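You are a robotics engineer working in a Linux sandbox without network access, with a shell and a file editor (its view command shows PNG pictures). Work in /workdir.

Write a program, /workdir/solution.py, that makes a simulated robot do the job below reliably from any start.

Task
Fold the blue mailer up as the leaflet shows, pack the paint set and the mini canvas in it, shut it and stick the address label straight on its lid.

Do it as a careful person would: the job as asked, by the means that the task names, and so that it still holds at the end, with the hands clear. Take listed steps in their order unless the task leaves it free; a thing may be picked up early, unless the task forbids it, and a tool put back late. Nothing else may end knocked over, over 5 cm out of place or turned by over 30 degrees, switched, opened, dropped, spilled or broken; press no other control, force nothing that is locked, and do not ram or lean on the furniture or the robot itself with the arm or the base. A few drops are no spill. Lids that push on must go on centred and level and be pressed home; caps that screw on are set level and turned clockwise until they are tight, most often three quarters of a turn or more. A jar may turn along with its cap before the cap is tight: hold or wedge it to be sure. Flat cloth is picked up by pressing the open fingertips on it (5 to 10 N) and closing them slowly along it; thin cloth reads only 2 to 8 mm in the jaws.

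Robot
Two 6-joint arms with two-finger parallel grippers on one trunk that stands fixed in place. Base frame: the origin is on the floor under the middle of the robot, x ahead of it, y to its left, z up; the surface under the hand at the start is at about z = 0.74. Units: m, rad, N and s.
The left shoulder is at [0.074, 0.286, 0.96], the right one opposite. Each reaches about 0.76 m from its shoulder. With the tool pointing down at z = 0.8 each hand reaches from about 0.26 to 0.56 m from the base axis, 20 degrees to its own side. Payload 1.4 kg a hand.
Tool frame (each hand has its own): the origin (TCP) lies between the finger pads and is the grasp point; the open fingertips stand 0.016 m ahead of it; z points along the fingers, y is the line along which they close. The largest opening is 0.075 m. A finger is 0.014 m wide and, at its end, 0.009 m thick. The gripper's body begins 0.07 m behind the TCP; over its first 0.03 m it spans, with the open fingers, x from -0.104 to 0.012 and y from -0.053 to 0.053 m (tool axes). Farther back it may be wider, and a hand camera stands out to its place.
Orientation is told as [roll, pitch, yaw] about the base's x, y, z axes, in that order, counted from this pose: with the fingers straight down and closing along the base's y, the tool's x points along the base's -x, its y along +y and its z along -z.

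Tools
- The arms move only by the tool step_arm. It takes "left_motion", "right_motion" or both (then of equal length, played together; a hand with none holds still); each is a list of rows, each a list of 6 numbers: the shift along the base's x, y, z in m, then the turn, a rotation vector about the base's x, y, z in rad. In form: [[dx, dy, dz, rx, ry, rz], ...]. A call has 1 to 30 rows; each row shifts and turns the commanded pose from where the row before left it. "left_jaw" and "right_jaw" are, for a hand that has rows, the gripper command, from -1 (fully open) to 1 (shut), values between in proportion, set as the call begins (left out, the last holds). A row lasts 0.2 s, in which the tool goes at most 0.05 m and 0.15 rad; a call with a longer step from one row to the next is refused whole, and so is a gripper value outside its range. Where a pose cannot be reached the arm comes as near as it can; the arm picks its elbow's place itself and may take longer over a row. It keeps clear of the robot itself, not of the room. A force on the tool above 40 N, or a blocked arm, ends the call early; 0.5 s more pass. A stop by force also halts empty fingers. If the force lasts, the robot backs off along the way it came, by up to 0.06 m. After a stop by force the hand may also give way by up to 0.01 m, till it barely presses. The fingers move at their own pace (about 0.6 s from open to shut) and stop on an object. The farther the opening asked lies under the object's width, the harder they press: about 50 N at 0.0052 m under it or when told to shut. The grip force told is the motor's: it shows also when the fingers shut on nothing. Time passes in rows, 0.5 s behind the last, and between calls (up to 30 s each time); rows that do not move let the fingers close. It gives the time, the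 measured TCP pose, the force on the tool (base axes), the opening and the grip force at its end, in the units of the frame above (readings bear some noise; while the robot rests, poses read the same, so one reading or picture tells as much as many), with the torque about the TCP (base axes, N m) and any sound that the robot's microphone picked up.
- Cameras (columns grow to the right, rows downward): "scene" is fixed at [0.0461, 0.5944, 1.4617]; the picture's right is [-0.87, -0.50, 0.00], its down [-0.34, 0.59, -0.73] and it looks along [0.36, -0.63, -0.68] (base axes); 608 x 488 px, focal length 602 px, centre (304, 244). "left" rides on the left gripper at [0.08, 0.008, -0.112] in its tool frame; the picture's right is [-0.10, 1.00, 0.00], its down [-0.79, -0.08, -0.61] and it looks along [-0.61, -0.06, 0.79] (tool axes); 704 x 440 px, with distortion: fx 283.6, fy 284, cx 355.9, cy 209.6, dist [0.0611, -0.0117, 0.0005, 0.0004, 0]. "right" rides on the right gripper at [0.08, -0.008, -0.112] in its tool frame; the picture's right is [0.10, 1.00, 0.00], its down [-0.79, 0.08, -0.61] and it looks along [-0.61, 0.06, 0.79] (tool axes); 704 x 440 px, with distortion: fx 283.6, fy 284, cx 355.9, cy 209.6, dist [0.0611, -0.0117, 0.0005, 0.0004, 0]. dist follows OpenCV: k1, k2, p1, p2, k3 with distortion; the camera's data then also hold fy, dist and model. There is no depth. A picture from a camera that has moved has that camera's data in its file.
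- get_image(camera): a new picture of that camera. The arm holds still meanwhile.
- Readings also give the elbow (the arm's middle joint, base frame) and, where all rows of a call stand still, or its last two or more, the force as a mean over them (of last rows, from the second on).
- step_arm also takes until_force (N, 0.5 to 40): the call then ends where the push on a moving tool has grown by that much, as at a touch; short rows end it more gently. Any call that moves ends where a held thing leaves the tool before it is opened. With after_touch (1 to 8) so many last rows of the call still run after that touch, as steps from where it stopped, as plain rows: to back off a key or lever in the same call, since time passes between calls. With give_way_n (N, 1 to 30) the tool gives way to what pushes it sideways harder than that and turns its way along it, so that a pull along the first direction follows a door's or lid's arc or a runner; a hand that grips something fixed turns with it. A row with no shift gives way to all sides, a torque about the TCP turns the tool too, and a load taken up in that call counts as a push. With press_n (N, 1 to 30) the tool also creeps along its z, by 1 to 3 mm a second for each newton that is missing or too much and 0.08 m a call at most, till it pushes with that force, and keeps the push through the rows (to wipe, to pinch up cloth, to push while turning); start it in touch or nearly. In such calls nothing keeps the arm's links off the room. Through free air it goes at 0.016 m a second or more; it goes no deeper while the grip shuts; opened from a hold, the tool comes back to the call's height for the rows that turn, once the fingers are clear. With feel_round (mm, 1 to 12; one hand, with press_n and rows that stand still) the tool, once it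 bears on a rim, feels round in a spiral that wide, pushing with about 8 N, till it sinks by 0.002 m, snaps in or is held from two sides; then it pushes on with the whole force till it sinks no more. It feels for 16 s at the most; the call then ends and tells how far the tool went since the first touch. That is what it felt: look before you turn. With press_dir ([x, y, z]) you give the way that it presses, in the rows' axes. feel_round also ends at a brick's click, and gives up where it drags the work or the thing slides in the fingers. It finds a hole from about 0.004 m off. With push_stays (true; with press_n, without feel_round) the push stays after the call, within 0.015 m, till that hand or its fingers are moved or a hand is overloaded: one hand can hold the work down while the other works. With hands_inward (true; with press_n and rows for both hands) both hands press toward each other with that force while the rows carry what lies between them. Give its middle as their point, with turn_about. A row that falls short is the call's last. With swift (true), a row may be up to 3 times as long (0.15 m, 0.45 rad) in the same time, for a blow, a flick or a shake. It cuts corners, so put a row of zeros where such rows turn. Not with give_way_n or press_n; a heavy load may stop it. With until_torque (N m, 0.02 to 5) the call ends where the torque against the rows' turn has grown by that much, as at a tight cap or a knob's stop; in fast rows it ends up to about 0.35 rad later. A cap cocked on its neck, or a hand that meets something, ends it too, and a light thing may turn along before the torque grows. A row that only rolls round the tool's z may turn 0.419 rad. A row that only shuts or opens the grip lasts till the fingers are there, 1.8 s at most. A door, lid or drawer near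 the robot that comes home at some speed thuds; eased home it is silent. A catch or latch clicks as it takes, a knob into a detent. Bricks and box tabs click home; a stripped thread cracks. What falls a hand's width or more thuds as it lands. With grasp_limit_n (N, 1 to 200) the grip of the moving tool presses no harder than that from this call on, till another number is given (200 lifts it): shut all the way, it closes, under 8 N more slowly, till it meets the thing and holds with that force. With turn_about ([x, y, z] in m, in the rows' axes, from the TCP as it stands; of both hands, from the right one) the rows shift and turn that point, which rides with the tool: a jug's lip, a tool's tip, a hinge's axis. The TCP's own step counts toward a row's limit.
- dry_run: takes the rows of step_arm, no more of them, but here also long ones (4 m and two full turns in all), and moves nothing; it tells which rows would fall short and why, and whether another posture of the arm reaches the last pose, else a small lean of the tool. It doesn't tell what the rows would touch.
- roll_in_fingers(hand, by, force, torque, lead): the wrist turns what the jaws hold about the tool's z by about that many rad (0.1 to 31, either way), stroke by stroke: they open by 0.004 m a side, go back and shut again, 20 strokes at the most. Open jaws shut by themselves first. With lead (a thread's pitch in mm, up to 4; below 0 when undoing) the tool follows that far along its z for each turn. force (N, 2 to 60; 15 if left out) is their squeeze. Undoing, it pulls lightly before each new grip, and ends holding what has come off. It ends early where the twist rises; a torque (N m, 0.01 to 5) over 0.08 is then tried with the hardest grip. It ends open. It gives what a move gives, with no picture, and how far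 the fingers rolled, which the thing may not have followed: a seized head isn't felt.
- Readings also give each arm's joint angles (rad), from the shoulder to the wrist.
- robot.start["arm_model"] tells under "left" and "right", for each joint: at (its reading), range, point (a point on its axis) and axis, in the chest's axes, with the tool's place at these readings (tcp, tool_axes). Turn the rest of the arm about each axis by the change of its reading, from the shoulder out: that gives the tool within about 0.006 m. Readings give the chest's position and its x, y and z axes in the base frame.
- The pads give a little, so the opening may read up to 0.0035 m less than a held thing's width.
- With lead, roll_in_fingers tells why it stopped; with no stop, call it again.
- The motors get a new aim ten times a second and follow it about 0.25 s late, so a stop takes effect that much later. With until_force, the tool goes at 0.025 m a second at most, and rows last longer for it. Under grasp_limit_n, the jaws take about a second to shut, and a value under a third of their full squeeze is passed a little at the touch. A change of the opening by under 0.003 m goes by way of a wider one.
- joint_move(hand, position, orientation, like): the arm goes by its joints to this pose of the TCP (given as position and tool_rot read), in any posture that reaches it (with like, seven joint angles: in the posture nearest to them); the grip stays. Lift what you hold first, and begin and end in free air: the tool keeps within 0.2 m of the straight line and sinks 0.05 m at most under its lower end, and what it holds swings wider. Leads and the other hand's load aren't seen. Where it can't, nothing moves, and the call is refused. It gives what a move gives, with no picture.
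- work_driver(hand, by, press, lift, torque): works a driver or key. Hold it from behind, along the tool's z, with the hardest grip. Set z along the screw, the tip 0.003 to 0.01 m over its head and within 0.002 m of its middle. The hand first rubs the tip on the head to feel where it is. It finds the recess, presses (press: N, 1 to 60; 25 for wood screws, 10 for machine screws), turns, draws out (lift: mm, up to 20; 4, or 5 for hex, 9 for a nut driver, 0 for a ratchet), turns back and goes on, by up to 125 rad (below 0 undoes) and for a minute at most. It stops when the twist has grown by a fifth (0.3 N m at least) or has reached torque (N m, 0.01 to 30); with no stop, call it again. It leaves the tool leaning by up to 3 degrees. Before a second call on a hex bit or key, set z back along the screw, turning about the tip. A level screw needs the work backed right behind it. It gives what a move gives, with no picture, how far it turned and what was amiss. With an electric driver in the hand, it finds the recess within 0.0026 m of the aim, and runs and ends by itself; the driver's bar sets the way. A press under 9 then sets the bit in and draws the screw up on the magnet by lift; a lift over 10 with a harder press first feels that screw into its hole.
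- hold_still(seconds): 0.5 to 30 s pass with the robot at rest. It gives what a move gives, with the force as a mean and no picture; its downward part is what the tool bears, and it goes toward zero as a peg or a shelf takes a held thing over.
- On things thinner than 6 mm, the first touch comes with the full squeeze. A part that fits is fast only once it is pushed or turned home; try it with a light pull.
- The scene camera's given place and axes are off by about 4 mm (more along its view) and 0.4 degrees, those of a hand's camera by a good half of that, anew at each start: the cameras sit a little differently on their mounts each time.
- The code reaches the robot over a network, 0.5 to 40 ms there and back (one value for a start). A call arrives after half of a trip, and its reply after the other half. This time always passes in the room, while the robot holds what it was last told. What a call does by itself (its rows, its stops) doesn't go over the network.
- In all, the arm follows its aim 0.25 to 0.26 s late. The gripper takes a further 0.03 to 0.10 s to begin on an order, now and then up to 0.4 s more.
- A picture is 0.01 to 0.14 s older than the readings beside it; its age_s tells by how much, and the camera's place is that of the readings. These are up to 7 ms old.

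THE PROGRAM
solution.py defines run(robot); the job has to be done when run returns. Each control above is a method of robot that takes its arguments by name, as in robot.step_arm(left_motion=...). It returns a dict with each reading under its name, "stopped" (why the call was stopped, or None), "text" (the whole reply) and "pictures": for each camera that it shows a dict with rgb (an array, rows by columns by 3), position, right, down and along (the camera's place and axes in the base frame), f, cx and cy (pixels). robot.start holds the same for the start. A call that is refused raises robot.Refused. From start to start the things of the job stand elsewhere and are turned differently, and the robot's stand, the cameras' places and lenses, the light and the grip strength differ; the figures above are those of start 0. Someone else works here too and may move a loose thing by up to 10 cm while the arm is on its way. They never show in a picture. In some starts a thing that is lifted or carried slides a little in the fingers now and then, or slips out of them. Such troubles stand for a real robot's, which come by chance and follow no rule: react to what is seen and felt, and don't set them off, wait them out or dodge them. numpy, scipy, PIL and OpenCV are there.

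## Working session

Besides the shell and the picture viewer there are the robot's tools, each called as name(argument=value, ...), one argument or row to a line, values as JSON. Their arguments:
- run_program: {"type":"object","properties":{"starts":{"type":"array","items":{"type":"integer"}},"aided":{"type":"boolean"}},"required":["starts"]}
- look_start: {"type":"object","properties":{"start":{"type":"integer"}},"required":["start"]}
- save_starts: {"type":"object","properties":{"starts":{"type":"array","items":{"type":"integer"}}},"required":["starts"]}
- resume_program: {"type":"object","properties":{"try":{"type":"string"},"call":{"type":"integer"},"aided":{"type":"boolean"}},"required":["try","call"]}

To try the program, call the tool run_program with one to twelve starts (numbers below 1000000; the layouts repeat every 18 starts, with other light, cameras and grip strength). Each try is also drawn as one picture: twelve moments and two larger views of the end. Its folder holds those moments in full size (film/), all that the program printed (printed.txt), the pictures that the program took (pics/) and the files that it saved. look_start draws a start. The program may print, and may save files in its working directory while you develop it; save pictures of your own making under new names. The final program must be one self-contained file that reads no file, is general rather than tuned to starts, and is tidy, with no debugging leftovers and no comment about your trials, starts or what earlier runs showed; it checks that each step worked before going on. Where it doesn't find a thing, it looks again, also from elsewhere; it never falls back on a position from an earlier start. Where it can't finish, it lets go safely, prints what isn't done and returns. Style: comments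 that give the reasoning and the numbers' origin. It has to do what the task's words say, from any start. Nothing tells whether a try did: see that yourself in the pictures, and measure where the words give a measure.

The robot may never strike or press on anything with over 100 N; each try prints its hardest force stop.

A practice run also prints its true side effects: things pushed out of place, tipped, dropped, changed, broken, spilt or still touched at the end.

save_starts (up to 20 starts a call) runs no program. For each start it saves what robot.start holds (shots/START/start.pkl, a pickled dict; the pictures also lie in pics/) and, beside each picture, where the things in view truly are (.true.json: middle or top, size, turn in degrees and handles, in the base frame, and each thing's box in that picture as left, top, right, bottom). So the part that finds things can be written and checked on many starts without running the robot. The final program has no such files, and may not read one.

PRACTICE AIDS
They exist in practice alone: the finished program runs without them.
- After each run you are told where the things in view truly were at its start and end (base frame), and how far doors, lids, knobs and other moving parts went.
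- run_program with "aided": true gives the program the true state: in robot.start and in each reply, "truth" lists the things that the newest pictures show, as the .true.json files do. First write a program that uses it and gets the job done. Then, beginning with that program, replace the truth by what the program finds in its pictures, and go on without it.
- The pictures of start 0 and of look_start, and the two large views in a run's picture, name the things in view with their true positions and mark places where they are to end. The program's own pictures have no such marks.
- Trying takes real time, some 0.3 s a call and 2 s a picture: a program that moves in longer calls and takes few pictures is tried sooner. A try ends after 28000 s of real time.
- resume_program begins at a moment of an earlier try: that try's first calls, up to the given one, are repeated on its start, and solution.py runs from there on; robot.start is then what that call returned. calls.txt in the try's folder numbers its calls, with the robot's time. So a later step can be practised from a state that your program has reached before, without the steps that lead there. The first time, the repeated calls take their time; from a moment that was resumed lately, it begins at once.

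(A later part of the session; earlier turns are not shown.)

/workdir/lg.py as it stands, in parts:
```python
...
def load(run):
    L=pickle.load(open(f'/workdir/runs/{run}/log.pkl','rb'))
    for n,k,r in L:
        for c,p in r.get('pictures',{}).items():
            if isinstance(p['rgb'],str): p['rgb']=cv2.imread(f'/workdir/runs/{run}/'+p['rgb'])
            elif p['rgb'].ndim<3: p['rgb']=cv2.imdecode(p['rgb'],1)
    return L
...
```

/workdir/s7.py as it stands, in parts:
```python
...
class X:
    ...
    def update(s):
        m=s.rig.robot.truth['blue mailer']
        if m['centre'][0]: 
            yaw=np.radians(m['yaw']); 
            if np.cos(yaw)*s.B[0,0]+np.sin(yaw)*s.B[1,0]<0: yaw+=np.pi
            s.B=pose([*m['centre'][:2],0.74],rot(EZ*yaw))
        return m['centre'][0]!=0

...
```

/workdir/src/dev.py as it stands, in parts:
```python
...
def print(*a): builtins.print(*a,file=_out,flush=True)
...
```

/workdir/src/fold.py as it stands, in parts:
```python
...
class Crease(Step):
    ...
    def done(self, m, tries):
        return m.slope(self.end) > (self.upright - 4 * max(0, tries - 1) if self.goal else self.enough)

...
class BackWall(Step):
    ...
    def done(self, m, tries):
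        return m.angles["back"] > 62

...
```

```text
truly, at the start (base frame, m): blue mailer middle [0.346, 0.087, 0.741], turned -81.0 degrees; paint set middle [0.423, -0.217, 0.749], turned -72.0 degrees; blue mailer inside top [0.35, 0.087, 0.743], turned -81.0 degrees; mini canvas middle [0.323, -0.234, 0.748], turned -78.0 degrees; address label middle [0.511, 0.295, 0.815], turned -74.0 degrees; blue mailer right inner wall middle [0.374, -0.094, 0.741], turned to -0.0 degrees (shut 90.0, open 0.0); blue mailer right wall top middle [0.369, -0.062, 0.741], turned to -0.0 degrees (shut 90.0, open 0.0); blue mailer right outer wall middle [0.364, -0.03, 0.741], turned to -0.0 degrees (shut 90.0, open 0.0); blue mailer right front ear middle [0.286, -0.03, 0.741], turned to -0.0 degrees (shut 90.0, open 0.0); blue mailer left outer wall middle [0.327, 0.203, 0.741], turned to -0.0 degrees (shut 90.0, open 0.0); blue mailer left front ear middle [0.253, 0.179, 0.741], turned to -0.0 degrees (shut 90.0, open 0.0); blue mailer front wall middle [0.268, 0.074, 0.741], turned to 0.0 degrees (shut 90.0, open 0.0); blue mailer left wall top middle [0.322, 0.236, 0.741], turned to -0.0 degrees (shut 90.0, open 0.0); blue mailer right back ear middle [0.438, -0.006, 0.741], turned to 0.0 degrees (shut 90.0, open 0.0); blue mailer left back ear middle [0.405, 0.204, 0.741], turned to 0.0 degrees (shut 90.0, open 0.0); blue mailer back wall middle [0.423, 0.099, 0.741], turned to -0.0 degrees (shut 90.0, open 0.0)
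truly, at the end (base frame, m): blue mailer middle [0.524, 0.042, 0.741], turned 25.0 degrees; paint set middle [0.564, -0.46, 0.749], turned -61.0 degrees; blue mailer inside top [0.522, 0.045, 0.743], turned 25.0 degrees; mini canvas middle [0.319, 0.378, 0.748], turned 60.0 degrees; address label middle [0.511, 0.295, 0.815], turned -74.0 degrees; easel cheek middle [0.381, -0.408, 0.827], turned -90.0 degrees; easel cheek middle [0.381, -0.45, 0.827], turned -90.0 degrees; blue mailer tuck flap middle [0.458, 0.184, 0.86], turned to 20.7 degrees (shut 90.0, open 0.0); label feeder middle [0.557, 0.309, 0.777], turned -74.0 degrees; cross bar middle [0.38, -0.492, 0.764], turned 0.0 degrees; easel parts holder middle [0.38, -0.45, 0.749], turned -90.0 degrees; blue mailer lid middle [0.483, 0.129, 0.821], turned to -59.9 degrees (shut 90.0, open 0.0); blue mailer left lid wing middle [0.419, 0.089, 0.84], turned to 94.5 degrees (shut 90.0, open 0.0); blue mailer right lid wing middle [0.558, 0.153, 0.84], turned to 87.4 degrees (shut 90.0, open 0.0); easel foot middle [0.375, -0.635, 0.752], turned -90.0 degrees; blue mailer back wall middle [0.502, 0.088, 0.771], turned to 85.6 degrees (shut 90.0, open 0.0)
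truly, parts that move: blue mailer right inner wall turns from 90 (shut) to 0 (open) degrees: -0 at the start, -0 to 74.1 on the way, 34.4 at the end; blue mailer right wall top turns from 90 (shut) to 0 (open) degrees: -0 at the start, -0 to 76.3 on the way, 33.6 at the end; blue mailer right outer wall turns from 90 (shut) to 0 (open) degrees: -0 at the start, -1.3 to 1.6 on the way, -0.8 at the end; blue mailer right front ear turns from 90 (shut) to 0 (open) degrees: -0 at the start, -54.5 to 146.8 on the way, 85.1 at the end; blue mailer left outer wall turns from 90 (shut) to 0 (open) degrees: -0 at the start, -0.2 to 90.5 on the way, 52 at the end; blue mailer left front ear turns from 90 (shut) to 0 (open) degrees: -0 at the start, -54.5 to 147.3 on the way, 87.6 at the end; blue mailer front wall turns from 90 (shut) to 0 (open) degrees: 0 at the start, 0 to 153.2 on the way, 86.3 at the end; blue mailer left wall top turns from 90 (shut) to 0 (open) degrees: -0 at the start, -0 to 60.4 on the way, 33.8 at the end
EXC

start 64: the program ran to its end; ended at 1254 s after 796 calls; force stops 1, the hardest at 40 N; side effects: post mailer lid is still touched; picture: runs/084_start64/film.png
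truly, at the start (base frame, m): blue mailer middle [0.41, -0.138, 0.742], turned -11.0 degrees; paint set middle [0.496, -0.4, 0.749], turned 36.0 degrees; blue mailer inside top [0.411, -0.134, 0.743], turned -11.0 degrees; mini canvas middle [0.255, -0.41, 0.748], turned 147.0 degrees; address label middle [0.353, 0.245, 0.815], turned -90.0 degrees; blue mailer left back ear middle [0.32, -0.042, 0.742], turned to -0.0 degrees (shut 90.0, open 0.0); blue mailer left lid wing middle [0.343, 0.033, 0.742], turned to -0.0 degrees (shut 90.0, open 0.0); blue mailer left front ear middle [0.291, -0.193, 0.742], turned to -0.0 degrees (shut 90.0, open 0.0); blue mailer left wall top middle [0.262, -0.109, 0.742], turned to -0.0 degrees (shut 90.0, open 0.0); blue mailer left inner wall middle [0.23, -0.103, 0.742], turned to -0.0 degrees (shut 90.0, open 0.0); blue mailer left outer wall middle [0.294, -0.116, 0.742], turned to -0.0 degrees (shut 90.0, open 0.0); blue mailer front wall middle [0.395, -0.215, 0.742], turned to -0.0 degrees (shut 90.0, open 0.0); blue mailer back wall middle [0.425, -0.061, 0.742], turned to -0.0 degrees (shut 90.0, open 0.0); blue mailer lid middle [0.44, 0.014, 0.742], turned to -0.0 degrees (shut 90.0, open 0.0); blue mailer tuck flap middle [0.454, 0.086, 0.742], turned to 0.0 degrees (shut 90.0, open 0.0); blue mailer right front ear middle [0.499, -0.234, 0.742], turned to -0.0 degrees (shut 90.0, open 0.0)
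truly, at the end (base frame, m): blue mailer middle [0.376, -0.106, 0.741], turned 61.0 degrees; paint set middle [0.374, -0.102, 0.752], turned 62.0 degrees; mini canvas middle [0.255, -0.41, 0.748], turned 147.0 degrees; address label middle [0.353, 0.245, 0.815], turned -90.0 degrees; blue mailer tuck flap middle [0.424, -0.134, 0.851], turned to 42.3 degrees (shut 90.0, open 0.0); blue mailer right lid wing middle [0.416, -0.041, 0.81], turned to 89.0 degrees (shut 90.0, open 0.0); blue mailer right wall top middle [0.417, -0.032, 0.801], turned to 80.5 degrees (shut 90.0, open 0.0); blue mailer lid middle [0.368, -0.102, 0.828], turned to 54.0 degrees (shut 90.0, open 0.0); blue mailer front wall middle [0.418, -0.13, 0.771], turned to 91.3 degrees (shut 90.0, open 0.0); blue mailer right back ear middle [0.393, -0.019, 0.769], turned to 89.4 degrees (shut 90.0, open 0.0); blue mailer right outer wall middle [0.419, -0.029, 0.771], turned to 89.6 degrees (shut 90.0, open 0.0); blue mailer right inner wall middle [0.415, -0.035, 0.773], turned to 98.7 degrees (shut 90.0, open 0.0); blue mailer left lid wing middle [0.341, -0.176, 0.81], turned to 88.9 degrees (shut 90.0, open 0.0); blue mailer left wall top middle [0.334, -0.181, 0.801], turned to 86.9 degrees (shut 90.0, open 0.0); blue mailer left front ear middle [0.358, -0.194, 0.769], turned to 89.4 degrees (shut 90.0, open 0.0); blue mailer left inner wall middle [0.336, -0.178, 0.772], turned to 92.4 degrees (shut 90.0, open 0.0)
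truly, parts that move: blue mailer left back ear turns from 90 (shut) to 0 (open) degrees: -0 at the start, -78.7 to 144.4 on the way, 89.4 at the end; blue mailer left lid wing turns from 90 (shut) to 0 (open) degrees: -0 at the start, -0 to 161.5 on the way, 88.9 at the end; blue mailer left front ear turns from 90 (shut) to 0 (open) degrees: -0 at the start, -69.3 to 142.3 on the way, 89.4 at the end; blue mailer left wall top turns from 90 (shut) to 0 (open) degrees: -0 at the start, -0 to 97.8 on the way, 86.9 at the end; blue mailer left inner wall turns from 90 (shut) to 0 (open) degrees: -0 at the start, -0.1 to 110.2 on the way, 92.4 at the end; blue mailer left outer wall turns from 90 (shut) to 0 (open) degrees: -0 at the start, -0.3 to 90 on the way, 89.5 at the end; blue mailer front wall turns from 90 (shut) to 0 (open) degrees: -0 at the start, -0 to 158.1 on the way, 91.3 at the end; blue mailer back wall turns from 90 (shut) to 0 (open) degrees: -0 at the start, -0.1 to 162.5 on the way, 91.3 at the end
EXC
```

```bash
cd /workdir; for d in runs/084_*; do echo "${d: -2}: $(grep -c '!!' $d/out.txt) troubles, $(grep '== mark' $d/out.txt | tail -1) $(tail -2 $d/out.txt | tr '\n' ' ' | cut -c1-120)"; done
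```

```text
54: 0 troubles, == mark a 69 <run_path>.Trouble: there is no room to crease the wing flap  
55: 1 troubles, == mark d 562 <run_path>.Trouble: it didn't work to roll a side wall over  
56: 4 troubles, == mark j 877   t 1280 cpu 72    look  [0.376, -0.016] 122.0    
57: 1 troubles, == mark d 469 IndexError: too many indices for array: array is 1-dimensional, but 2 were indexed  
58: 6 troubles, == mark d 648 <run_path>.Trouble: there is no room to roll a side wall over  
59: 2 troubles, == mark h 627 <run_path>.Trouble: it didn't work to shut the lid  
60: 1 troubles, == mark h 739 <run_path>.Trouble: it didn't work to shut the lid  
61: 0 troubles, == mark d 518 IndexError: too many indices for array: array is 1-dimensional, but 2 were indexed  
62: 3 troubles, == mark d 487 <run_path>.Trouble: there is no room to roll a side wall over  
64: 1 troubles, == mark h 690 <run_path>.Trouble: it didn't work to shut the lid  
```

```bash
cd /workdir && for s in 55 56 57 58 59 60 61 62 64; do echo "## $s"; sed -n '/== mark d/,/== mark f/p' runs/084_start$s/out.txt | grep -E "roll a|rolled|borne|eased|swung|clamp|drag|cock|!!|stop|look" | sed -E 's/-- roll a side wall over/--/; s/np.int64//g; s/ +/ /g; s/\[[-0-9. ,]*\] [-0-9.]* *$//; s/heard: //; s/, /,/g' | awk '/^--/{printf "\n"} {printf "%s;", substr($0,1,62)}' | sed -E 's/ [-0-9]+ ;/;/g; s/\.[0-9],/,/g; s/\.[0-9]\]/]/g' | cut -c1-900 | head -4; echo; done
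```

```text
## 55

-- right (26,-1,0) (('floor',28,15),(20,27),60); look ; rolled [87,67,78] 24.7 3; borne 17 [87,74,72] 26.7 10; eased [86,69,73] 25.4 2; swung [88,81,77] 24.5 1 3; clamp [90,69,110] 9.1 21 8; drag [89,77,102] 9.1 22 23; cock 0 [89,78,102] 9.0 22 -3; cock 13 [89,77,102] 9.9 6 -1; cock 26 [89,77,102] 16.1 1 0; borne 17 [89,78,100] 24.5 0 6; eased [89,78,100] 24.9 1 -3; swung [89,78,100] 20.9 0 0; clamp [89,80,100] 9.3 8 8 0 click; look lbe=89 lfe=89 liw=100 low=90 lwt=79 l=-58 ; look ;
-- left (26,1,-7) (('floor',-28,-20),(180,27),180); look row=26 ; rolled [85,46,93] 27.8 6; borne 24 [86,53,92] 27.5 18; eased [86,45,100] 25.7 9; swung [88,51,110] 20.8 1 3; clamp [90,58,120] 9.0 7 5; drag [90,60,119] 9.1 7 11; cock 0 [90,60,119] 8.9 6 -3; cock 13 [90,55,121] 11.0 3 -3; cock 26 [90,53,119] 15.5 1 2; borne 24 [89,49,114] 24.9 0 33; eased [89,48,114] 24.7 2 -2; swung [89,49,114] 19.3 1 0; clamp [90,58,120] 9.0 7 2; drag [90,60,119] 9.1 8 10; cock 0 [90,60,119] 9.0 7 -3; cock 13 [90,54,121] 11.8 2 0; cock 26 [90,53,118] 15.8 1 0; borne 24 [89,50,113] 24.8 0 32; eased [89,50,113] 25.1 1 -2; swung [89,49,116] 20.9 1 -1; clamp [90,57,121] 9.3 7 0; drag [90,60,119] 9.4 7 10; look riw=71 rlw=96 row=52 rwt=34 ;
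-- left (26,1,0) (-15,(0,0),45); rolled [86,44,102] 25.2 8; borne 24 [86,45,100] 28.0 18; eased [86,39,106] 27.1 15; swung [89,49,112] 20.7 1 1; clamp [90,59,120] 8.7 9 2; drag [90,60,118] 8.8 10 12; cock 0 [90,60,118] 8.7 9 -3; cock 13 [90,54,121] 12.0 2 0; cock 26 [90,53,119] 16.1 1 0; borne 24 [89,50,114] 24.6 0 29; eased [89,49,113] 25.4 1 -3; swung [89,49,116] 21.1 1 0; clamp [90,55,123] 9.3 13 0; drag [90,58,121] 8.4 26 3; cock 0 [90,59,120] 8.7 9 -4; cock 13 [90,54,118] 14.6 2 0; cock 26 [90,52,119] 15.8 2 -1; borne 24 [89,49,114] 24.6 0 29; eased [89,49,113] 25.3 1 -3; swung [89,49,118] 19.1 1 0; clamp [90,57,121] 8.9 10 0; drag [90,59,119] 8.8 10 8; look ;

## 56

-- right (26,-1,0) (('floor',43,-5),(-20,27),0); look low=25 ; rolled [86,70,69] 28.5 2; borne 24 [88,92,60] 27.2 16; eased [88,96,50] 26.1 10; swung [89,92,69] 21.5 1 2; clamp [90,75,95] 14.4 38 10; clamp [90,68,111] 8.2 34 9; drag [90,69,111] 8.3 34 25; cock 0 [90,69,110] 9.3 7 -3; cock 13 [89,70,106] 11.8 1 -2; cock 26 [89,70,106] 15.8 0 2; stop 1 stopped in row 4 (right hand): the force on the tool p; stop 0 stopped in row 1 (right hand): the force on the tool p;!! stopped in row 1 (right hand): the force on the tool passed; look lbe=89 lfe=89 liw=106 low=90 lwt=70 l=-53 ;
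-- right (16,-1,-7); stop 1 stopped in row 6 (right hand): the force on the tool p; stop 0 stopped in row 1 (right hand): the force on the tool p;!! stopped in row 1 (right hand): the force on the tool passed; look bw=80 l=-55 ;
-- right (26,-1,0); swung [89,70,105] 21.2 0 2; clamp [89,70,109] 9.4 6 4; drag [89,77,103] 9.4 8 13; cock 0 [89,77,103] 9.3 7 -3; cock 13 [89,76,102] 11.4 1 -1; cock 26 [89,78,100] 15.5 1 1; borne 24 [89,79,100] 24.2 0 30; eased [89,79,100] 24.7 1 -3; swung [89,79,99] 20.7 0 1; clamp [89,80,100] 9.5 7 7 0 click; look liw=100 lwt=80 l=-58 ;

## 57
 look ;
-- right (16,-1,-7) (('floor',43,-20),(0,27),-20); look ; rolled [87,38,101] 25.0 2; borne 10 [87,37,108] 25.7 5; eased [86,32,110] 25.0 2; swung [89,35,124] 21.5 0 2; clamp [90,53,123] 9.1 14 8; drag [90,58,121] 8.2 28 8; cock 0 [90,57,120] 9.5 4 -4; cock 13 [90,53,121] 11.6 4 -3; cock 26 [90,47,122] 15.6 3 0; borne 10 [88,44,113] 24.2 2 2; eased [88,44,112] 25.9 2 -4; swung [89,45,115] 21.4 1 -1; clamp [90,58,120] 8.4 20 5; drag [90,59,119] 8.4 20 21; cock 0 [90,58,121] 9.1 9 -2; cock 13 [90,53,122] 11.2 4 -2; cock 26 [90,49,120] 15.3 2 3; borne 10 [88,45,112] 25.1 1 4; eased [88,45,112] 25.2 2 1; swung [89,47,114] 21.5 1 2; clamp [90,58,120] 9.0 6 3; drag [90,59,119] 9.0 6 12; look bw=85 liw=72 low=52 lwt=33 l=-58 ;

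## 58

-- right (26,-1,0) (('floor',43,15),(20,18),60); look fw=86 ; rolled [86,65,76] 25.7 3; borne 17 [87,75,71] 26.6 12; eased [87,78,68] 26.1 10; swung [88,76,88] 20.2 1 2; clamp [89,70,109] 9.0 13 8; drag [89,80,99] 9.2 15 16 -1 click; look lbe=89 lfe=89 liw=99 low=90 lwt=80 l=-55 ; look rbe=70 riw=43 rwt=23 ;
-- left (16,1,7) (('floor',-28,-20),(160,27),160); look bw=84 rbe=83 row=29 ; rolled [87,41,104] 25.2 4; borne 24 [86,48,97] 27.3 18; eased [85,40,98] 28.7 2; swung [90,37,125] 19.5 0 1; clamp [90,57,122] 8.3 20 7; drag [90,60,119] 8.4 19 21; cock 0 [90,58,120] 8.9 9 -4; cock 13 [90,51,119] 14.8 2 0; cock 26 [90,49,122] 15.8 2 6; stop 1 stopped in row 4 (left hand): the force on the tool pa; stop 0 stopped in row 1 (left hand): the force on the tool pa;!! stopped in row 1 (left hand): the force on the tool passed ; look l=-59 rbe=86 riw=77 rlw=94 row=58 rwt=30 [0.479,0.09] 15; look l=-57 rbe=78 riw=71 row=37 ; look tf=21 ;
-- left (26,1,-7) (-15,(130,14),0); rolled [87,30,116] 25.9 7; borne 24 [86,41,104] 27.5 21; eased [87,34,111] 26.4 12; swung [89,46,118] 19.0 1 2; clamp [90,58,121] 8.3 18 6; drag [90,60,119] 8.6 21 22; cock 0 [90,58,120] 9.3 6 -4; cock 13 [90,53,122] 11.8 3 0; cock 26 [90,52,122] 13.3 2 4; stop 1 stopped in row 4 (left hand): the force on the tool pa; stop 0 stopped in row 1 (left hand): the force on the tool pa;!! stopped in row 1 (left hand): the force on the tool passed ; look liw=92 rbe=89 rfe=89 riw=113 row=89 rwt=45 [0.468,0.033];

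## 59

-- right (16,-1,7) (('floor',43,-20),(0,27),-20); look low=29 rwt=40 ; rolled [87,74,71] 25.6 4; borne 24 [88,97,52] 27.3 15; eased [88,96,49] 25.5 8; swung [89,94,66] 20.4 5 3; clamp [90,70,110] 8.5 31 10; drag [90,70,109] 8.5 31 25; cock 0 [89,70,109] 9.1 13 -2; cock 13 [89,70,108] 11.7 1 0; cock 26 [89,70,108] 15.9 0 -1; borne 24 [89,70,108] 24.3 0 32; eased [89,70,108] 25.0 1 -1; swung [89,69,108] 21.4 0 0; clamp [89,75,104] 8.4 31 6; drag [89,75,104] 8.4 31 22; cock 0 [89,75,104] 8.4 31 -3; cock 13 [89,79,99] 11.9 1 1; cock 26 [89,80,98] 15.9 1 -1 0 click; look lbe=89 lfe=89 liw=99 low=90 lwt=80 l=-55 ; look ;
-- left (16,1,0) (('floor',-28,-20),(160,27),160); look riw=34 row=30 ; rolled [85,74,61] 28.9 2; borne 10 [87,87,59] 26.2 7; eased [87,87,57] 25.7 5; swung [88,94,63] 23.2 5 4; clamp [90,69,110] 8.7 35 12; drag [90,70,110] 8.7 36 28; cock 0 [90,70,110] 8.5 15 -2; cock 13 [89,70,106] 12.1 2 1; cock 26 [89,77,93] 16.6 2 3; borne 10 [88,73,86] 25.0 1 2; eased [88,73,86] 24.9 1 0; swung [88,75,87] 21.3 1 1; clamp [90,68,111] 8.8 22 10; drag [89,80,99] 9.0 24 24 0 click; look rbe=89 rfe=89 riw=99 row=90 rwt=80 ;

## 60
 look bw=87 ;
-- right (16,-1,0) (('floor',28,15),(20,27),60); look ; rolled [87,81,65] 24.1 8; borne 10 [87,78,68] 27.5 24; eased [87,76,70] 26.1 12; swung [88,71,91] 20.6 1 2; clamp [90,69,110] 8.2 47 5; drag [90,69,110] 8.2 48 25; cock 0 [90,69,110] 8.9 19 1; cock 13 [89,69,108] 10.7 2 -1; cock 26 [89,69,101] 16.0 2 2; borne 10 [88,64,94] 25.4 2 6; eased [88,64,94] 25.4 2 -3; swung [88,68,95] 20.6 0 1; clamp [89,71,109] 8.7 32 9; drag [89,71,108] 8.8 32 26; cock 0 [90,68,111] 8.8 18 -2; cock 13 [90,68,110] 9.4 3 -1; cock 26 [89,67,103] 16.0 2 1; borne 10 [88,63,96] 25.1 2 3; eased [88,63,96] 25.2 1 -4; swung [88,66,96] 21.0 1 2; clamp [90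,68,111] 8.9 20 10; drag [89,78,102] 9.4 21 24; look bw=83 lbe=89 lfe=89 liw=101 low=90 lwt=78 l=-57 ;
-- right (26,-1,0); swung [89,78,100] 20.8 0 2; clamp [89,79,101] 9.5 8 9; drag [89,81,99] 9.6 9 12 0 click; look liw=99 lwt=80 ;
-- left (26,1,-7) (('floor',-28,-5),(200,27),200); look row=27 ; rolled [87,64,82] 25.2 11; borne 17 [87,81,64] 26.9 16; eased [87,74,71] 25.3 7; swung [88,85,74] 24.0 4 2; clamp [89,71,108] 8.6 20 12; drag [89,88,91] 9.0 22 26 0 click; look rbe=89 rfe=89 riw=90 row=90 rwt=89 ;

## 61
 look l=-55 ;
-- left (26,1,-7) (('floor',-28,15),(160,27),120); look ; rolled [87,71,75] 23.8 8; borne 24 [86,68,78] 27.3 17; eased [86,66,81] 26.3 17; swung [88,68,90] 24.0 0 2; clamp [89,71,108] 8.3 34 3; drag [89,71,108] 8.3 34 17; cock 0 [90,68,111] 8.3 20 -2; cock 13 [89,66,108] 14.1 2 0; cock 26 [89,68,106] 14.3 2 -2; borne 24 [88,63,100] 25.3 0 31; eased [88,63,100] 25.3 2 0; swung [88,62,102] 21.3 1 0; clamp [90,67,112] 8.7 21 0; drag [90,67,112] 8.7 21 14; cock 0 [90,67,112] 8.7 20 -3; cock 13 [89,65,110] 12.2 2 -3; cock 26 [89,66,106] 16.4 1 -1; borne 24 [88,62,101] 24.9 0 33; eased [88,60,103] 25.1 1 -3; swung [89,61,102] 20.4 1 1; clamp [90,67,112] 9.0 11 6; drag [89,73,106] 9.2 12 16; look bw=84 llw=82 l=-59 rfe=87 riw=66 row=52 rwt=43 ;

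## 62

-- right (16,-1,7) (('floor',28,15),(20,27),60); look fw=86 ; rolled [86,37,107] 25.6 3; borne 24 [87,39,106] 27.7 18; eased [87,31,114] 25.8 5; swung [89,36,123] 21.5 1 2; clamp [90,58,120] 8.3 21 6; drag [90,59,119] 8.4 22 23; cock 0 [90,57,120] 9.2 7 -2; cock 13 [90,51,119] 14.6 1 0; cock 26 [90,49,122] 15.8 2 -1; borne 24 [89,47,117] 24.7 0 35; eased [89,46,116] 25.1 2 -3; swung [89,46,119] 20.3 0 -2; clamp [90,59,120] 9.1 7 0; drag [90,60,119] 9.3 7 8; cock 0 [90,60,119] 9.2 7 -2; cock 13 [90,53,121] 12.0 3 0; cock 26 [90,51,120] 16.5 2 0; borne 24 [89,48,115] 25.1 0 34; eased [89,47,115] 25.1 2 -2; swung [89,47,117] 20.9 1 1; clamp [90,58,120] 8.4 22 0; drag [90,59,119] 8.5 22 15; look liw=72 low=52 lwt=33 ;
-- right (26,-1,0) ((('outer',1),118,0),(0,0),90); rolled [85,40,97] 28.0 2; borne 24 [86,45,101] 27.5 15; eased [86,41,105] 26.4 10; swung [89,48,113] 21.2 0 2; clamp [90,58,120] 8.9 10 6; drag [90,60,119] 9.0 11 13; cock 0 [90,60,119] 8.8 10 -2; cock 13 [90,54,121] 11.2 4 -2; cock 26 [90,51,119] 16.5 2 0; borne 24 [89,49,114] 25.1 0 31; eased [89,47,115] 25.3 2 -2; swung [89,46,115] 21.9 1 0; clamp [90,58,121] 8.1 28 1; drag [90,59,120] 8.6 29 16; cock 0 [90,58,120] 8.8 8 0; cock 13 [90,54,121] 11.3 4 -2; cock 26 [90,51,120] 16.3 2 -1; borne 24 [89,49,114] 25.1 0 30; eased [89,48,115] 25.1 2 -2; swung [89,48,117] 20.3 1 0; clamp [90,57,121] 8.8 8 0; drag [90,60,119] 8.7 8 10; look bw=86 llw=96 ;
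-- right (26,-1,7) ((('outer',1),118,0),(0,0),90); rolled [86,41,103] 25.6 4; borne 24 [86,47,98] 27.1 15; eased [86,42,103] 26.1 9; swung [89,49,113] 20.8 1 2; clamp [90,57,120] 9.0 7 4; drag [90,60,119] 8.9 6 8; cock 0 [90,60,119] 8.6 6 -3; cock 13 [90,54,121] 11.0 3 -2; cock 26 [89,49,118] 19.2 1 0; stop 1 stopped in row 4 (right hand): the force on the tool p; stop 0 stopped in row 1 (right hand): the force on the tool p;!! stopped in row 1 (right hand): the force on the tool passed; look lbe=89 lfe=89 liw=112 low=89 lwt=46 [0.375,-0.076] 77.0 ;

## 64

-- right (26,-1,0) (('floor',28,15),(20,27),60); look liw=38 low=29 ; rolled [86,69,75] 25.6 4; borne 17 [88,91,58] 26.8 11; eased [88,97,48] 26.1 10; swung [89,91,70] 20.2 40 5; clamp [89,74,97] 12.9 40 12; clamp [89,70,108] 9.2 28 12; drag [89,71,109] 8.7 27 26; cock 0 [89,71,108] 8.5 26 -3; cock 13 [89,70,108] 11.7 1 0; cock 26 [89,70,108] 15.9 1 2; borne 17 [89,70,108] 24.9 0 4; eased [89,70,108] 25.2 0 -2; swung [89,70,108] 21.1 0 1; clamp [89,71,109] 8.7 32 4; drag [89,71,108] 8.7 33 23; cock 0 [90,69,110] 9.1 8 -3; cock 13 [89,71,102] 12.8 14 0; cock 26 [89,77,91] 16.1 3 8; borne 17 [88,78,87] 23.0 1 4; eased [88,76,87] 24.9 1 -3; swung [89,75,96] 21.1 0 1; clamp [89,72,107] 9.0 10 8; drag [89,86,93] 9.4 12 18 0 click; look lbe=89 lfe=89 liw=93 low=90 lwt=86 l=-58 ; look ;
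-- left (26,1,-7) (('floor',-28,-5),(200,27),200); look riw=37 row=28 rwt=43 ; rolled [87,77,67] 23.9 4; borne 24 [88,98,57] 26.9 17; eased [88,95,51] 25.5 9; swung [88,92,69] 21.0 1 1; clamp [89,70,109] 8.5 32 7; drag [89,70,109] 8.5 32 23; cock 0 [89,79,100] 8.7 35 -2 -1 click; cock 13 [89,79,99] 12.1 1 -1; cock 26 [89,79,99] 16.0 0 -1; look rbe=89 rfe=89 riw=100 row=90 rwt=80 ;
```

```bash
cd /workdir && cat > t10.py <<'E'
import pickle,glob,sys
for d in sorted(glob.glob('runs/084_*')):
    L=pickle.load(open(d+'/log.pkl','rb')); M=pickle.load(open(d+'/marks.pkl','rb'))
    if 'd' not in M: continue
    A={}; done=set()
    for i,(n,k,r) in enumerate(L):
        now={t['name'][12:]:t['now'] for t in r.get('truth',[]) if 'now' in t}; A.update(now)
        if i<M['d']['n']: continue
        for s in ('left','right'):
            o,t,w=(A.get(f'{s} {p}',0) for p in ('outer wall','wall top','inner wall'))
            for tag,lim in (('pre',110),('rolled',215),('clamp',266)):
                if o+t+w>lim and (s,tag) not in done:
                    done.add((s,tag)); f=lambda n: (f"{A[n]:5.1f}" if n in now else f"({A[n]:3.0f})")
                    print(d[-2:],s[0],tag.ljust(6),f'{o:5.1f} {t:5.1f} {w:5.1f}','fw',f('front wall'),'bw',f('back wall'),'fe',f(s+' front ear'),'be',f(s+' back ear'),'lid',f('lid'),'wing',f(s+' lid wing'))
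E
python3 t10.py
```

```text
55 l pre     38.3  44.8  53.1 fw  89.7 bw  88.3 fe  84.8 be  86.6 lid (-56) wing  88.3
55 l rolled  87.1  67.5  78.0 fw  89.1 bw  88.2 fe  89.1 be  89.1 lid (-56) wing  88.3
55 l clamp   90.0  69.9 110.1 fw  89.2 bw  88.1 fe  89.5 be  89.5 lid -56.1 wing  88.3
55 r pre     40.5  33.4  63.9 fw  89.1 bw  87.4 fe  86.2 be  85.6 lid (-58) wing ( 96)
55 r rolled  85.9  46.6  93.9 fw  89.1 bw ( 87) fe  89.0 be  88.9 lid (-58) wing  96.3
55 r clamp   90.4  58.0 120.7 fw  89.1 bw  87.4 fe  90.0 be  89.9 lid -57.7 wing  96.2
56 l pre     39.5  50.1  50.6 fw  88.1 bw  83.1 fe  86.3 be  85.6 lid (-51) wing  87.6
56 l rolled  86.5  70.2  69.0 fw  88.0 bw  83.1 fe  89.0 be  88.7 lid (-51) wing  87.6
56 l clamp   90.0  68.8 111.2 fw  88.0 bw  83.3 fe  89.5 be  89.5 lid -52.1 wing  87.6
56 r pre     46.5  38.3  58.3 fw  88.0 bw  81.1 fe  85.5 be  84.8 lid (-58) wing ( 88)
56 r rolled  87.3  58.1  88.5 fw  88.0 bw  81.2 fe  89.1 be  88.8 lid (-58) wing ( 88)
56 r clamp   90.0  69.4 110.7 fw  88.0 bw  81.3 fe  89.5 be  89.5 lid -57.1 wing  87.9
57 l pre     41.1  29.4  70.4 fw  89.0 bw  86.6 fe  85.0 be  83.6 lid (-56) wing ( 97)
57 l rolled  87.5  38.1 101.8 fw  88.5 bw  85.9 fe  89.2 be  89.0 lid (-56) wing  97.2
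57 l clamp   90.5  53.6 123.7 fw  88.5 bw  86.1 fe  90.0 be  90.0 lid -55.4 wing  97.1
58 l pre     39.0  49.0  51.3 fw  86.5 bw  87.9 fe  84.5 be  86.5 lid (-54) wing  87.7
58 l rolled  86.2  65.6  76.4 fw  85.9 bw  87.9 fe  88.8 be  89.0 lid (-54) wing  87.7
58 l clamp   89.9  70.2 109.8 fw  86.1 bw  87.2 fe  89.5 be  89.5 lid -55.4 wing  87.8
58 r pre     46.8  33.7  61.4 fw  86.1 bw  83.7 fe  84.0 be  82.7 lid (-55) wing ( 95)
58 r rolled  89.8  43.0  84.4 fw  86.1 bw  83.7 fe  89.4 be  89.4 lid (-55) wing ( 95)
58 r clamp   90.5  57.0 122.1 fw  86.1 bw  85.1 fe  90.0 be  90.0 lid -56.0 wing  94.7
59 l pre     41.5  48.2  47.3 fw  85.4 bw  88.5 fe  85.9 be  86.2 lid (-52) wing  88.1
59 l rolled  87.4  74.4  71.2 fw  85.4 bw  88.5 fe  89.0 be  89.2 lid (-52) wing  88.1
59 l clamp   90.0  70.0 110.0 fw  86.2 bw  88.2 fe  89.5 be  89.5 lid -52.1 wing  88.1
59 r pre     41.2  55.5  43.5 fw  86.2 bw  87.9 fe  84.2 be  85.8 lid (-55) wing ( 88)
59 r rolled  85.9  74.4  61.6 fw  86.2 bw  87.9 fe  88.8 be  88.9 lid (-55) wing ( 88)
59 r clamp   90.0  69.8 110.2 fw  86.2 bw  87.9 fe  89.5 be  89.5 lid -54.9 wing  87.6
60 l pre     31.2  45.1  41.1 fw  90.4 bw  86.6 fe  85.8 be  83.9 lid (-58) wing  95.8
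60 l rolled  87.6  81.5  65.8 fw  90.1 bw  86.0 fe  89.2 be  89.1 lid (-58) wing  95.8
60 l clamp   90.0  69.3 110.7 fw  90.6 bw  85.3 fe  89.5 be  89.5 lid -58.2 wing  95.3
60 r pre     39.9  45.2  54.7 fw  90.5 bw  82.9 fe  86.7 be  84.5 lid (-57) wing ( 88)
60 r rolled  87.1  64.8  82.2 fw  90.5 bw  82.9 fe  89.2 be  88.8 lid (-57) wing ( 88)
60 r clamp   89.9  71.4 108.7 fw  90.5 bw  83.8 fe  89.5 be  89.5 lid -57.1 wing  87.8
61 r pre     41.5  43.6  52.3 fw  89.0 bw  86.9 fe  86.0 be  84.9 lid (-55) wing  88.6
61 r rolled  87.0  71.4  75.4 fw  88.8 bw  86.7 fe  89.1 be  89.0 lid (-55) wing  88.6
61 r clamp   89.9  71.7 108.5 fw  89.1 bw  86.4 fe  89.5 be  89.5 lid -58.1 wing  88.6
62 l pre     44.6  28.8  65.4 fw  85.5 bw  88.7 fe  86.5 be  85.6 lid (-59) wing  96.2
62 l rolled  85.9  39.8 101.1 fw  85.4 bw  88.5 fe  88.8 be  89.0 lid (-59) wing  96.2
62 l clamp   90.5  52.8 123.4 fw  85.6 bw  88.2 fe  89.9 be  90.0 lid -58.7 wing  96.1
64 l pre     40.0  51.6  47.4 fw  87.4 bw  86.7 fe  84.0 be  85.4 lid (-54) wing  88.3
64 l rolled  86.8  69.5  75.9 fw  87.0 bw  86.6 fe  89.0 be  89.0 lid (-54) wing  88.3
64 l clamp   89.8  70.3 108.5 fw  87.1 bw  86.7 fe  89.4 be  89.4 lid -54.6 wing  88.3
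64 r pre     36.3  55.4  44.8 fw  87.1 bw  86.2 fe  84.4 be  86.0 lid (-59) wing  88.9
64 r rolled  87.2  77.7  67.9 fw  87.1 bw  86.2 fe  89.1 be  89.0 lid (-59) wing  88.9
64 r clamp   89.9  70.1 109.9 fw  87.1 bw  86.2 fe  89.5 be  89.5 lid -57.4 wing  88.9
```

```bash
cd /workdir; cat src/ORDER; wc -l src/*.py x.py e54.py; cat b; cat e54.py; cat x.py
```

```text
kin
see
hand
arm
blank
things
survey
mailer
plan
bench
fold
pack
   232 src/arm.py
   296 src/bench.py
   146 src/blank.py
    48 src/dev.py
   558 src/fold.py
    92 src/hand.py
   184 src/kin.py
   136 src/mailer.py
   279 src/pack.py
   302 src/plan.py
    80 src/see.py
   106 src/survey.py
    92 src/things.py
    90 x.py
    16 e54.py
  2657 total
#!/bin/bash
# b eN [run mark]
e=$1; shift; cat x.py $e.py > /tmp/exp.py; python3 build.py /tmp/exp.py "$@"
def finish(b):
    b.do([BendTuck()]); keep(b,'g')
    try: b.do([Pack(b,b.goods[0],0)]); b.do([Pack(b,b.goods[1],0.018)])
    except Trouble as e: print('!!',e)
    keep(b,'h'); labels=[StickLabel(b,0),StickLabel(b,180)]
    b.do([Shut(labels)]); keep(b,'i')
    b.do(labels); b.do([SmoothLabel()]); b.park(); keep(b,'j'); b.look()
def main(robot):
    b=fresh(robot); keep(b,'a')
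    while b.make_room(0.03): pass
    b.do(creases()); keep(b,'b')
    b.do([Ear('front',s) for s in (1,-1)])
    b.do([BackWall()]); keep(b,'c')
    b.do([Ear('back',s) for s in (1,-1)]); keep(b,'d')
    b.do([RollOver(s) for s in (1,-1)]); keep(b,'f')
    finish(b)

def short(n):
    w=n[12:].split(); s={'left':-1,'right':1}.get(w[0])
    k=' '.join(w[1:] if s else w); k={'front wall':'front','back wall':'back','tuck flap':'tuck','lid wing':'wing','outer wall':'outer','wall top':'top','inner wall':'inner'}.get(k,k)
    return (k,s) if s else k
def debug(*a): print(*[round(v,3) if isinstance(v,float) else v for v in a])
def peek(b,arm=None,both=False):
    r=b.rig.robot; n0=r.n; r.cams=[]
    for c in ([arm.hand] if arm else [])+['scene']:
        cam=b.rig.look(c); r.cams.append((r.n,c,cam.T,np.packbits(cam.hidden)))
        if arm and r.truth['blue mailer']['n']==r.n and not both: break
    for v in r.truth.values():
        if v['n']>n0: v['n']=r.n
    return r.truth['blue mailer']
def sounds(b):
    r=b.rig.robot; k=getattr(r,'heard',0) if 'heard' in r.__dict__ else 0; r.heard=len(r.log)
    return ' '.join(l for _,_,x in r.log[k:] for l in x.get('text','').splitlines() if 'sound' in l.lower() or 'click' in l.lower())
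def debug_look(b,arm,*a):
    m=peek(b,arm); M=b.mailer.T
    debug('  ',*a,(tip_of(inv(M)@arm.now())*1000).round(1),(arm.force@M[:3,:3]).round(0),round(arm.opening*1000,1),round(arm.squeeze),b.rig.robot.angles(),m['centre'][:2],m['yaw'],m['tilt'] or '',b.rig.reply.get('stopped') or '',sounds(b))
LOOKS=[]
def true_look(b,arm=None):
    m=peek(b,arm,True); r=b.rig.robot; yaw=np.radians(m['yaw']); B=b.mailer.T; before=b.mailer
    if np.cos(yaw)*B[0,0]+np.sin(yaw)*B[1,0]<0: yaw+=np.pi
    b.mailer=Mailer(b.G@on_table(*m['centre'][:2],yaw),b.mailer.angles|{short(n):t['now'] for n,t in r.truth.items() if 'now' in t and t['n']==r.n})
    import sys
    LOOKS.append(dict(cams=r.cams,before=(before.T,before.angles),after=(b.mailer.T,b.mailer.angles),tilt=m['tilt'],by=sys._getframe(1).f_code.co_qualname,seen=[short(n) for n,t in r.truth.items() if 'now' in t and t['n']==r.n],G=b.G))
    debug('   look',r.angles(),m['centre'][:2],m['yaw'],m['tilt'] or '','' if m['n']==r.n else 'OLD',sounds(b))
Bench.look=true_look
def look_round(b):
    r=b.rig.robot; n0=r.n
    for a in b.arms:
        b.park(b.other(a))
        for T in (pose([0.27,a.side*0.12,0.97],DOWN),pose([0.27,a.side*0.08,0.96],attitude(a,30,15))):
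            b.travel(a,T); b.rig.look(a.hand)
    b.park(); b.rig.look('scene')
    for v in r.truth.values():
        if v['n']>n0: v['n']=r.n
    b.mailer=b.mailer.folded({short(n):t['now'] for n,t in r.truth.items() if 'now' in t and t['n']==r.n})
    print('unseen',set(PANELS)-{short(n) for n,t in r.truth.items() if 'now' in t and t['n']==r.n})
def fresh(robot):
    b=Bench(Rig(robot)); b.survey(); LOOKS.append(dict(scene=b.rig.scene,things=[t.T for t in b.things])); m=robot.truth['blue mailer']; blank=b.mailer.T
    B=on_table(*m['centre'][:2],np.radians(m['yaw'])); B=B if B[:3,0]@blank[:3,0]>0 else B@pose(axes=rot(np.pi*EZ)); b.G=blank@inv(B)
    return b
def begin(robot,around=False):
    rig,ex=restore(robot); b=Bench(rig); b.mailer=Mailer(ex['B'],ex.get('angles')); b.G=ex['G']; b.room=Room(ex['heights'].astype(float),ex['table'])
    for t,T in zip(b.things,ex['things']): t.T=T
    for t,p in zip(b.things,ex.get('packed',[0]*3)): t.packed=p
    b.note_things()
    for a in b.arms: a.read(robot.start)
    b.look()
    if around: look_round(b); print({k:round(v) for k,v in b.mailer.angles.items()})
    return b
def keep(b,name):
    mark(b.rig,name,B=b.mailer.T,G=b.G,angles=b.mailer.angles,heights=b.room.heights.astype(np.float16),table=b.room.table,things=[t.T for t in b.things],packed=[t.packed for t in b.things]); print('  t',round(b.rig.reply['t']),'cpu',round(time.process_time()))
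def creases():
    return [Crease('front',59.2,(-30,30),162,90,12),Crease('tuck',52.3,(-25,25))]+[Crease(('top',s),64.7,(-22,22)) for s in (1,-1)]+[Crease(('wing',s),51,(163.7,),159) for s in (1,-1)]
def true_find(b,thing,arm):
    peek(b,arm); r=b.rig.robot; t=[v for n,v in r.truth.items() if n.endswith(thing.name) and 'centre' in v][0]
    T=b.G@on_table(*t['centre'][:2],np.radians(t['yaw'])); p=apply(inv(b.mailer.T),T[:3,3])
    if thing is b.label: T=max((T@pose(axes=rot(k*np.pi/2*EZ)) for k in range(4)),key=lambda P:P[:3,0]@thing.T[:3,0])
    elif t['size'][0]<t['size'][1]: T=T@pose(axes=rot(np.pi/2*EZ))
    debug('   was',(inv(thing.T)@T)[:2,3]*1000,np.degrees(yaw_of(inv(thing.T)@T)))
    thing.packed=bool(abs(p[0])<0.06 and abs(p[1])<0.04); thing.T=T; b.note_things()
    debug('   find',thing.name,t['centre'],t['yaw'],t['tilt'],t['n']==r.n,'packed'*thing.packed,p*1000)
Bench.find_again=true_find
def watch(b,arm,point,prefer,dist=0.13):
    opts=[]
    for az,el,roll in itertools.product(range(0,360,20),(15,30,45,60),range(0,360,45)):
        z=rot(math.radians(az)*EZ)@rot(math.radians(el)*EY)@EX
        T=tool(point-dist*z,z,rot(math.radians(roll)*z)@cross(EZ,z)); opts.append((-(z@unit(prefer))-0.1*T[2,0],len(opts),T))
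    for _,_,T in sorted(opts):
        if arm.room(T)>0.012 and arm.kin.shape(T,OPEN_HAND)[:,2].min()>0.78 and b.clear(arm,[T],OPEN_HAND)[0]>0.03:
            try: b.travel(arm,T,0.075); return True
            except Trouble as e: print(e)
def label_note(b,arm,*a):
    r=b.rig.robot
    for c in ('left','right'): b.rig.look(c)
    t=r.truth.get('address label'); M=b.mailer.T; p=apply(inv(M)@b.G,t['centre'])*1000
    debug('  ',*a,tip_of(inv(M)@arm.now())*1000,arm.force.round(),round(arm.opening*1000,1),p.round(),round((t['yaw']-np.degrees(yaw_of(inv(b.G)@M)))%180,1),t['tilt'],t['foot_top_z'],r.n-t['n'],r.angles(),sounds(b))
def start_no():
    import os; return int(os.getcwd().split('start')[-1])
def ang(b,*names): return [b.rig.robot.truth.get('blue mailer '+n,{}).get('now') for n in names]
def debug_side(b,arm,side,*a):
    s='right ' if side>0 else 'left '; M=inv(b.mailer.T); o=b.other(arm)
    debug('  ',*a,ang(b,s+'outer wall',s+'wall top',s+'inner wall'),round(arm.opening*1000,1),round(arm.squeeze),round(arm.force[2]),(tip_of(M@o.now())*1000).round() if o.retreat else '',round(o.force[2]),sounds(b))
def debug_lid(b,arm,*a):
    M=b.mailer.T; m=b.rig.robot.truth['blue mailer']; T=inv(M)@arm.now(); y=T[:3,1]*np.sign(T[1,1])
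    debug('  ',*a,ang(b,'back wall','lid','tuck flap','left lid wing','right lid wing','front wall'),((tip_of(T)+y*arm.opening/2)*1000).round()[1:],(arm.force@M[:3,:3]).round(),round(arm.opening*1000),round(arm.squeeze),(apply(inv(M)@b.G,m['centre'])*1000).round()[:2],m['tilt'] or '',sounds(b))
def push_for(side): return (10,17,24)[(start_no()+(side>0))%3]
```

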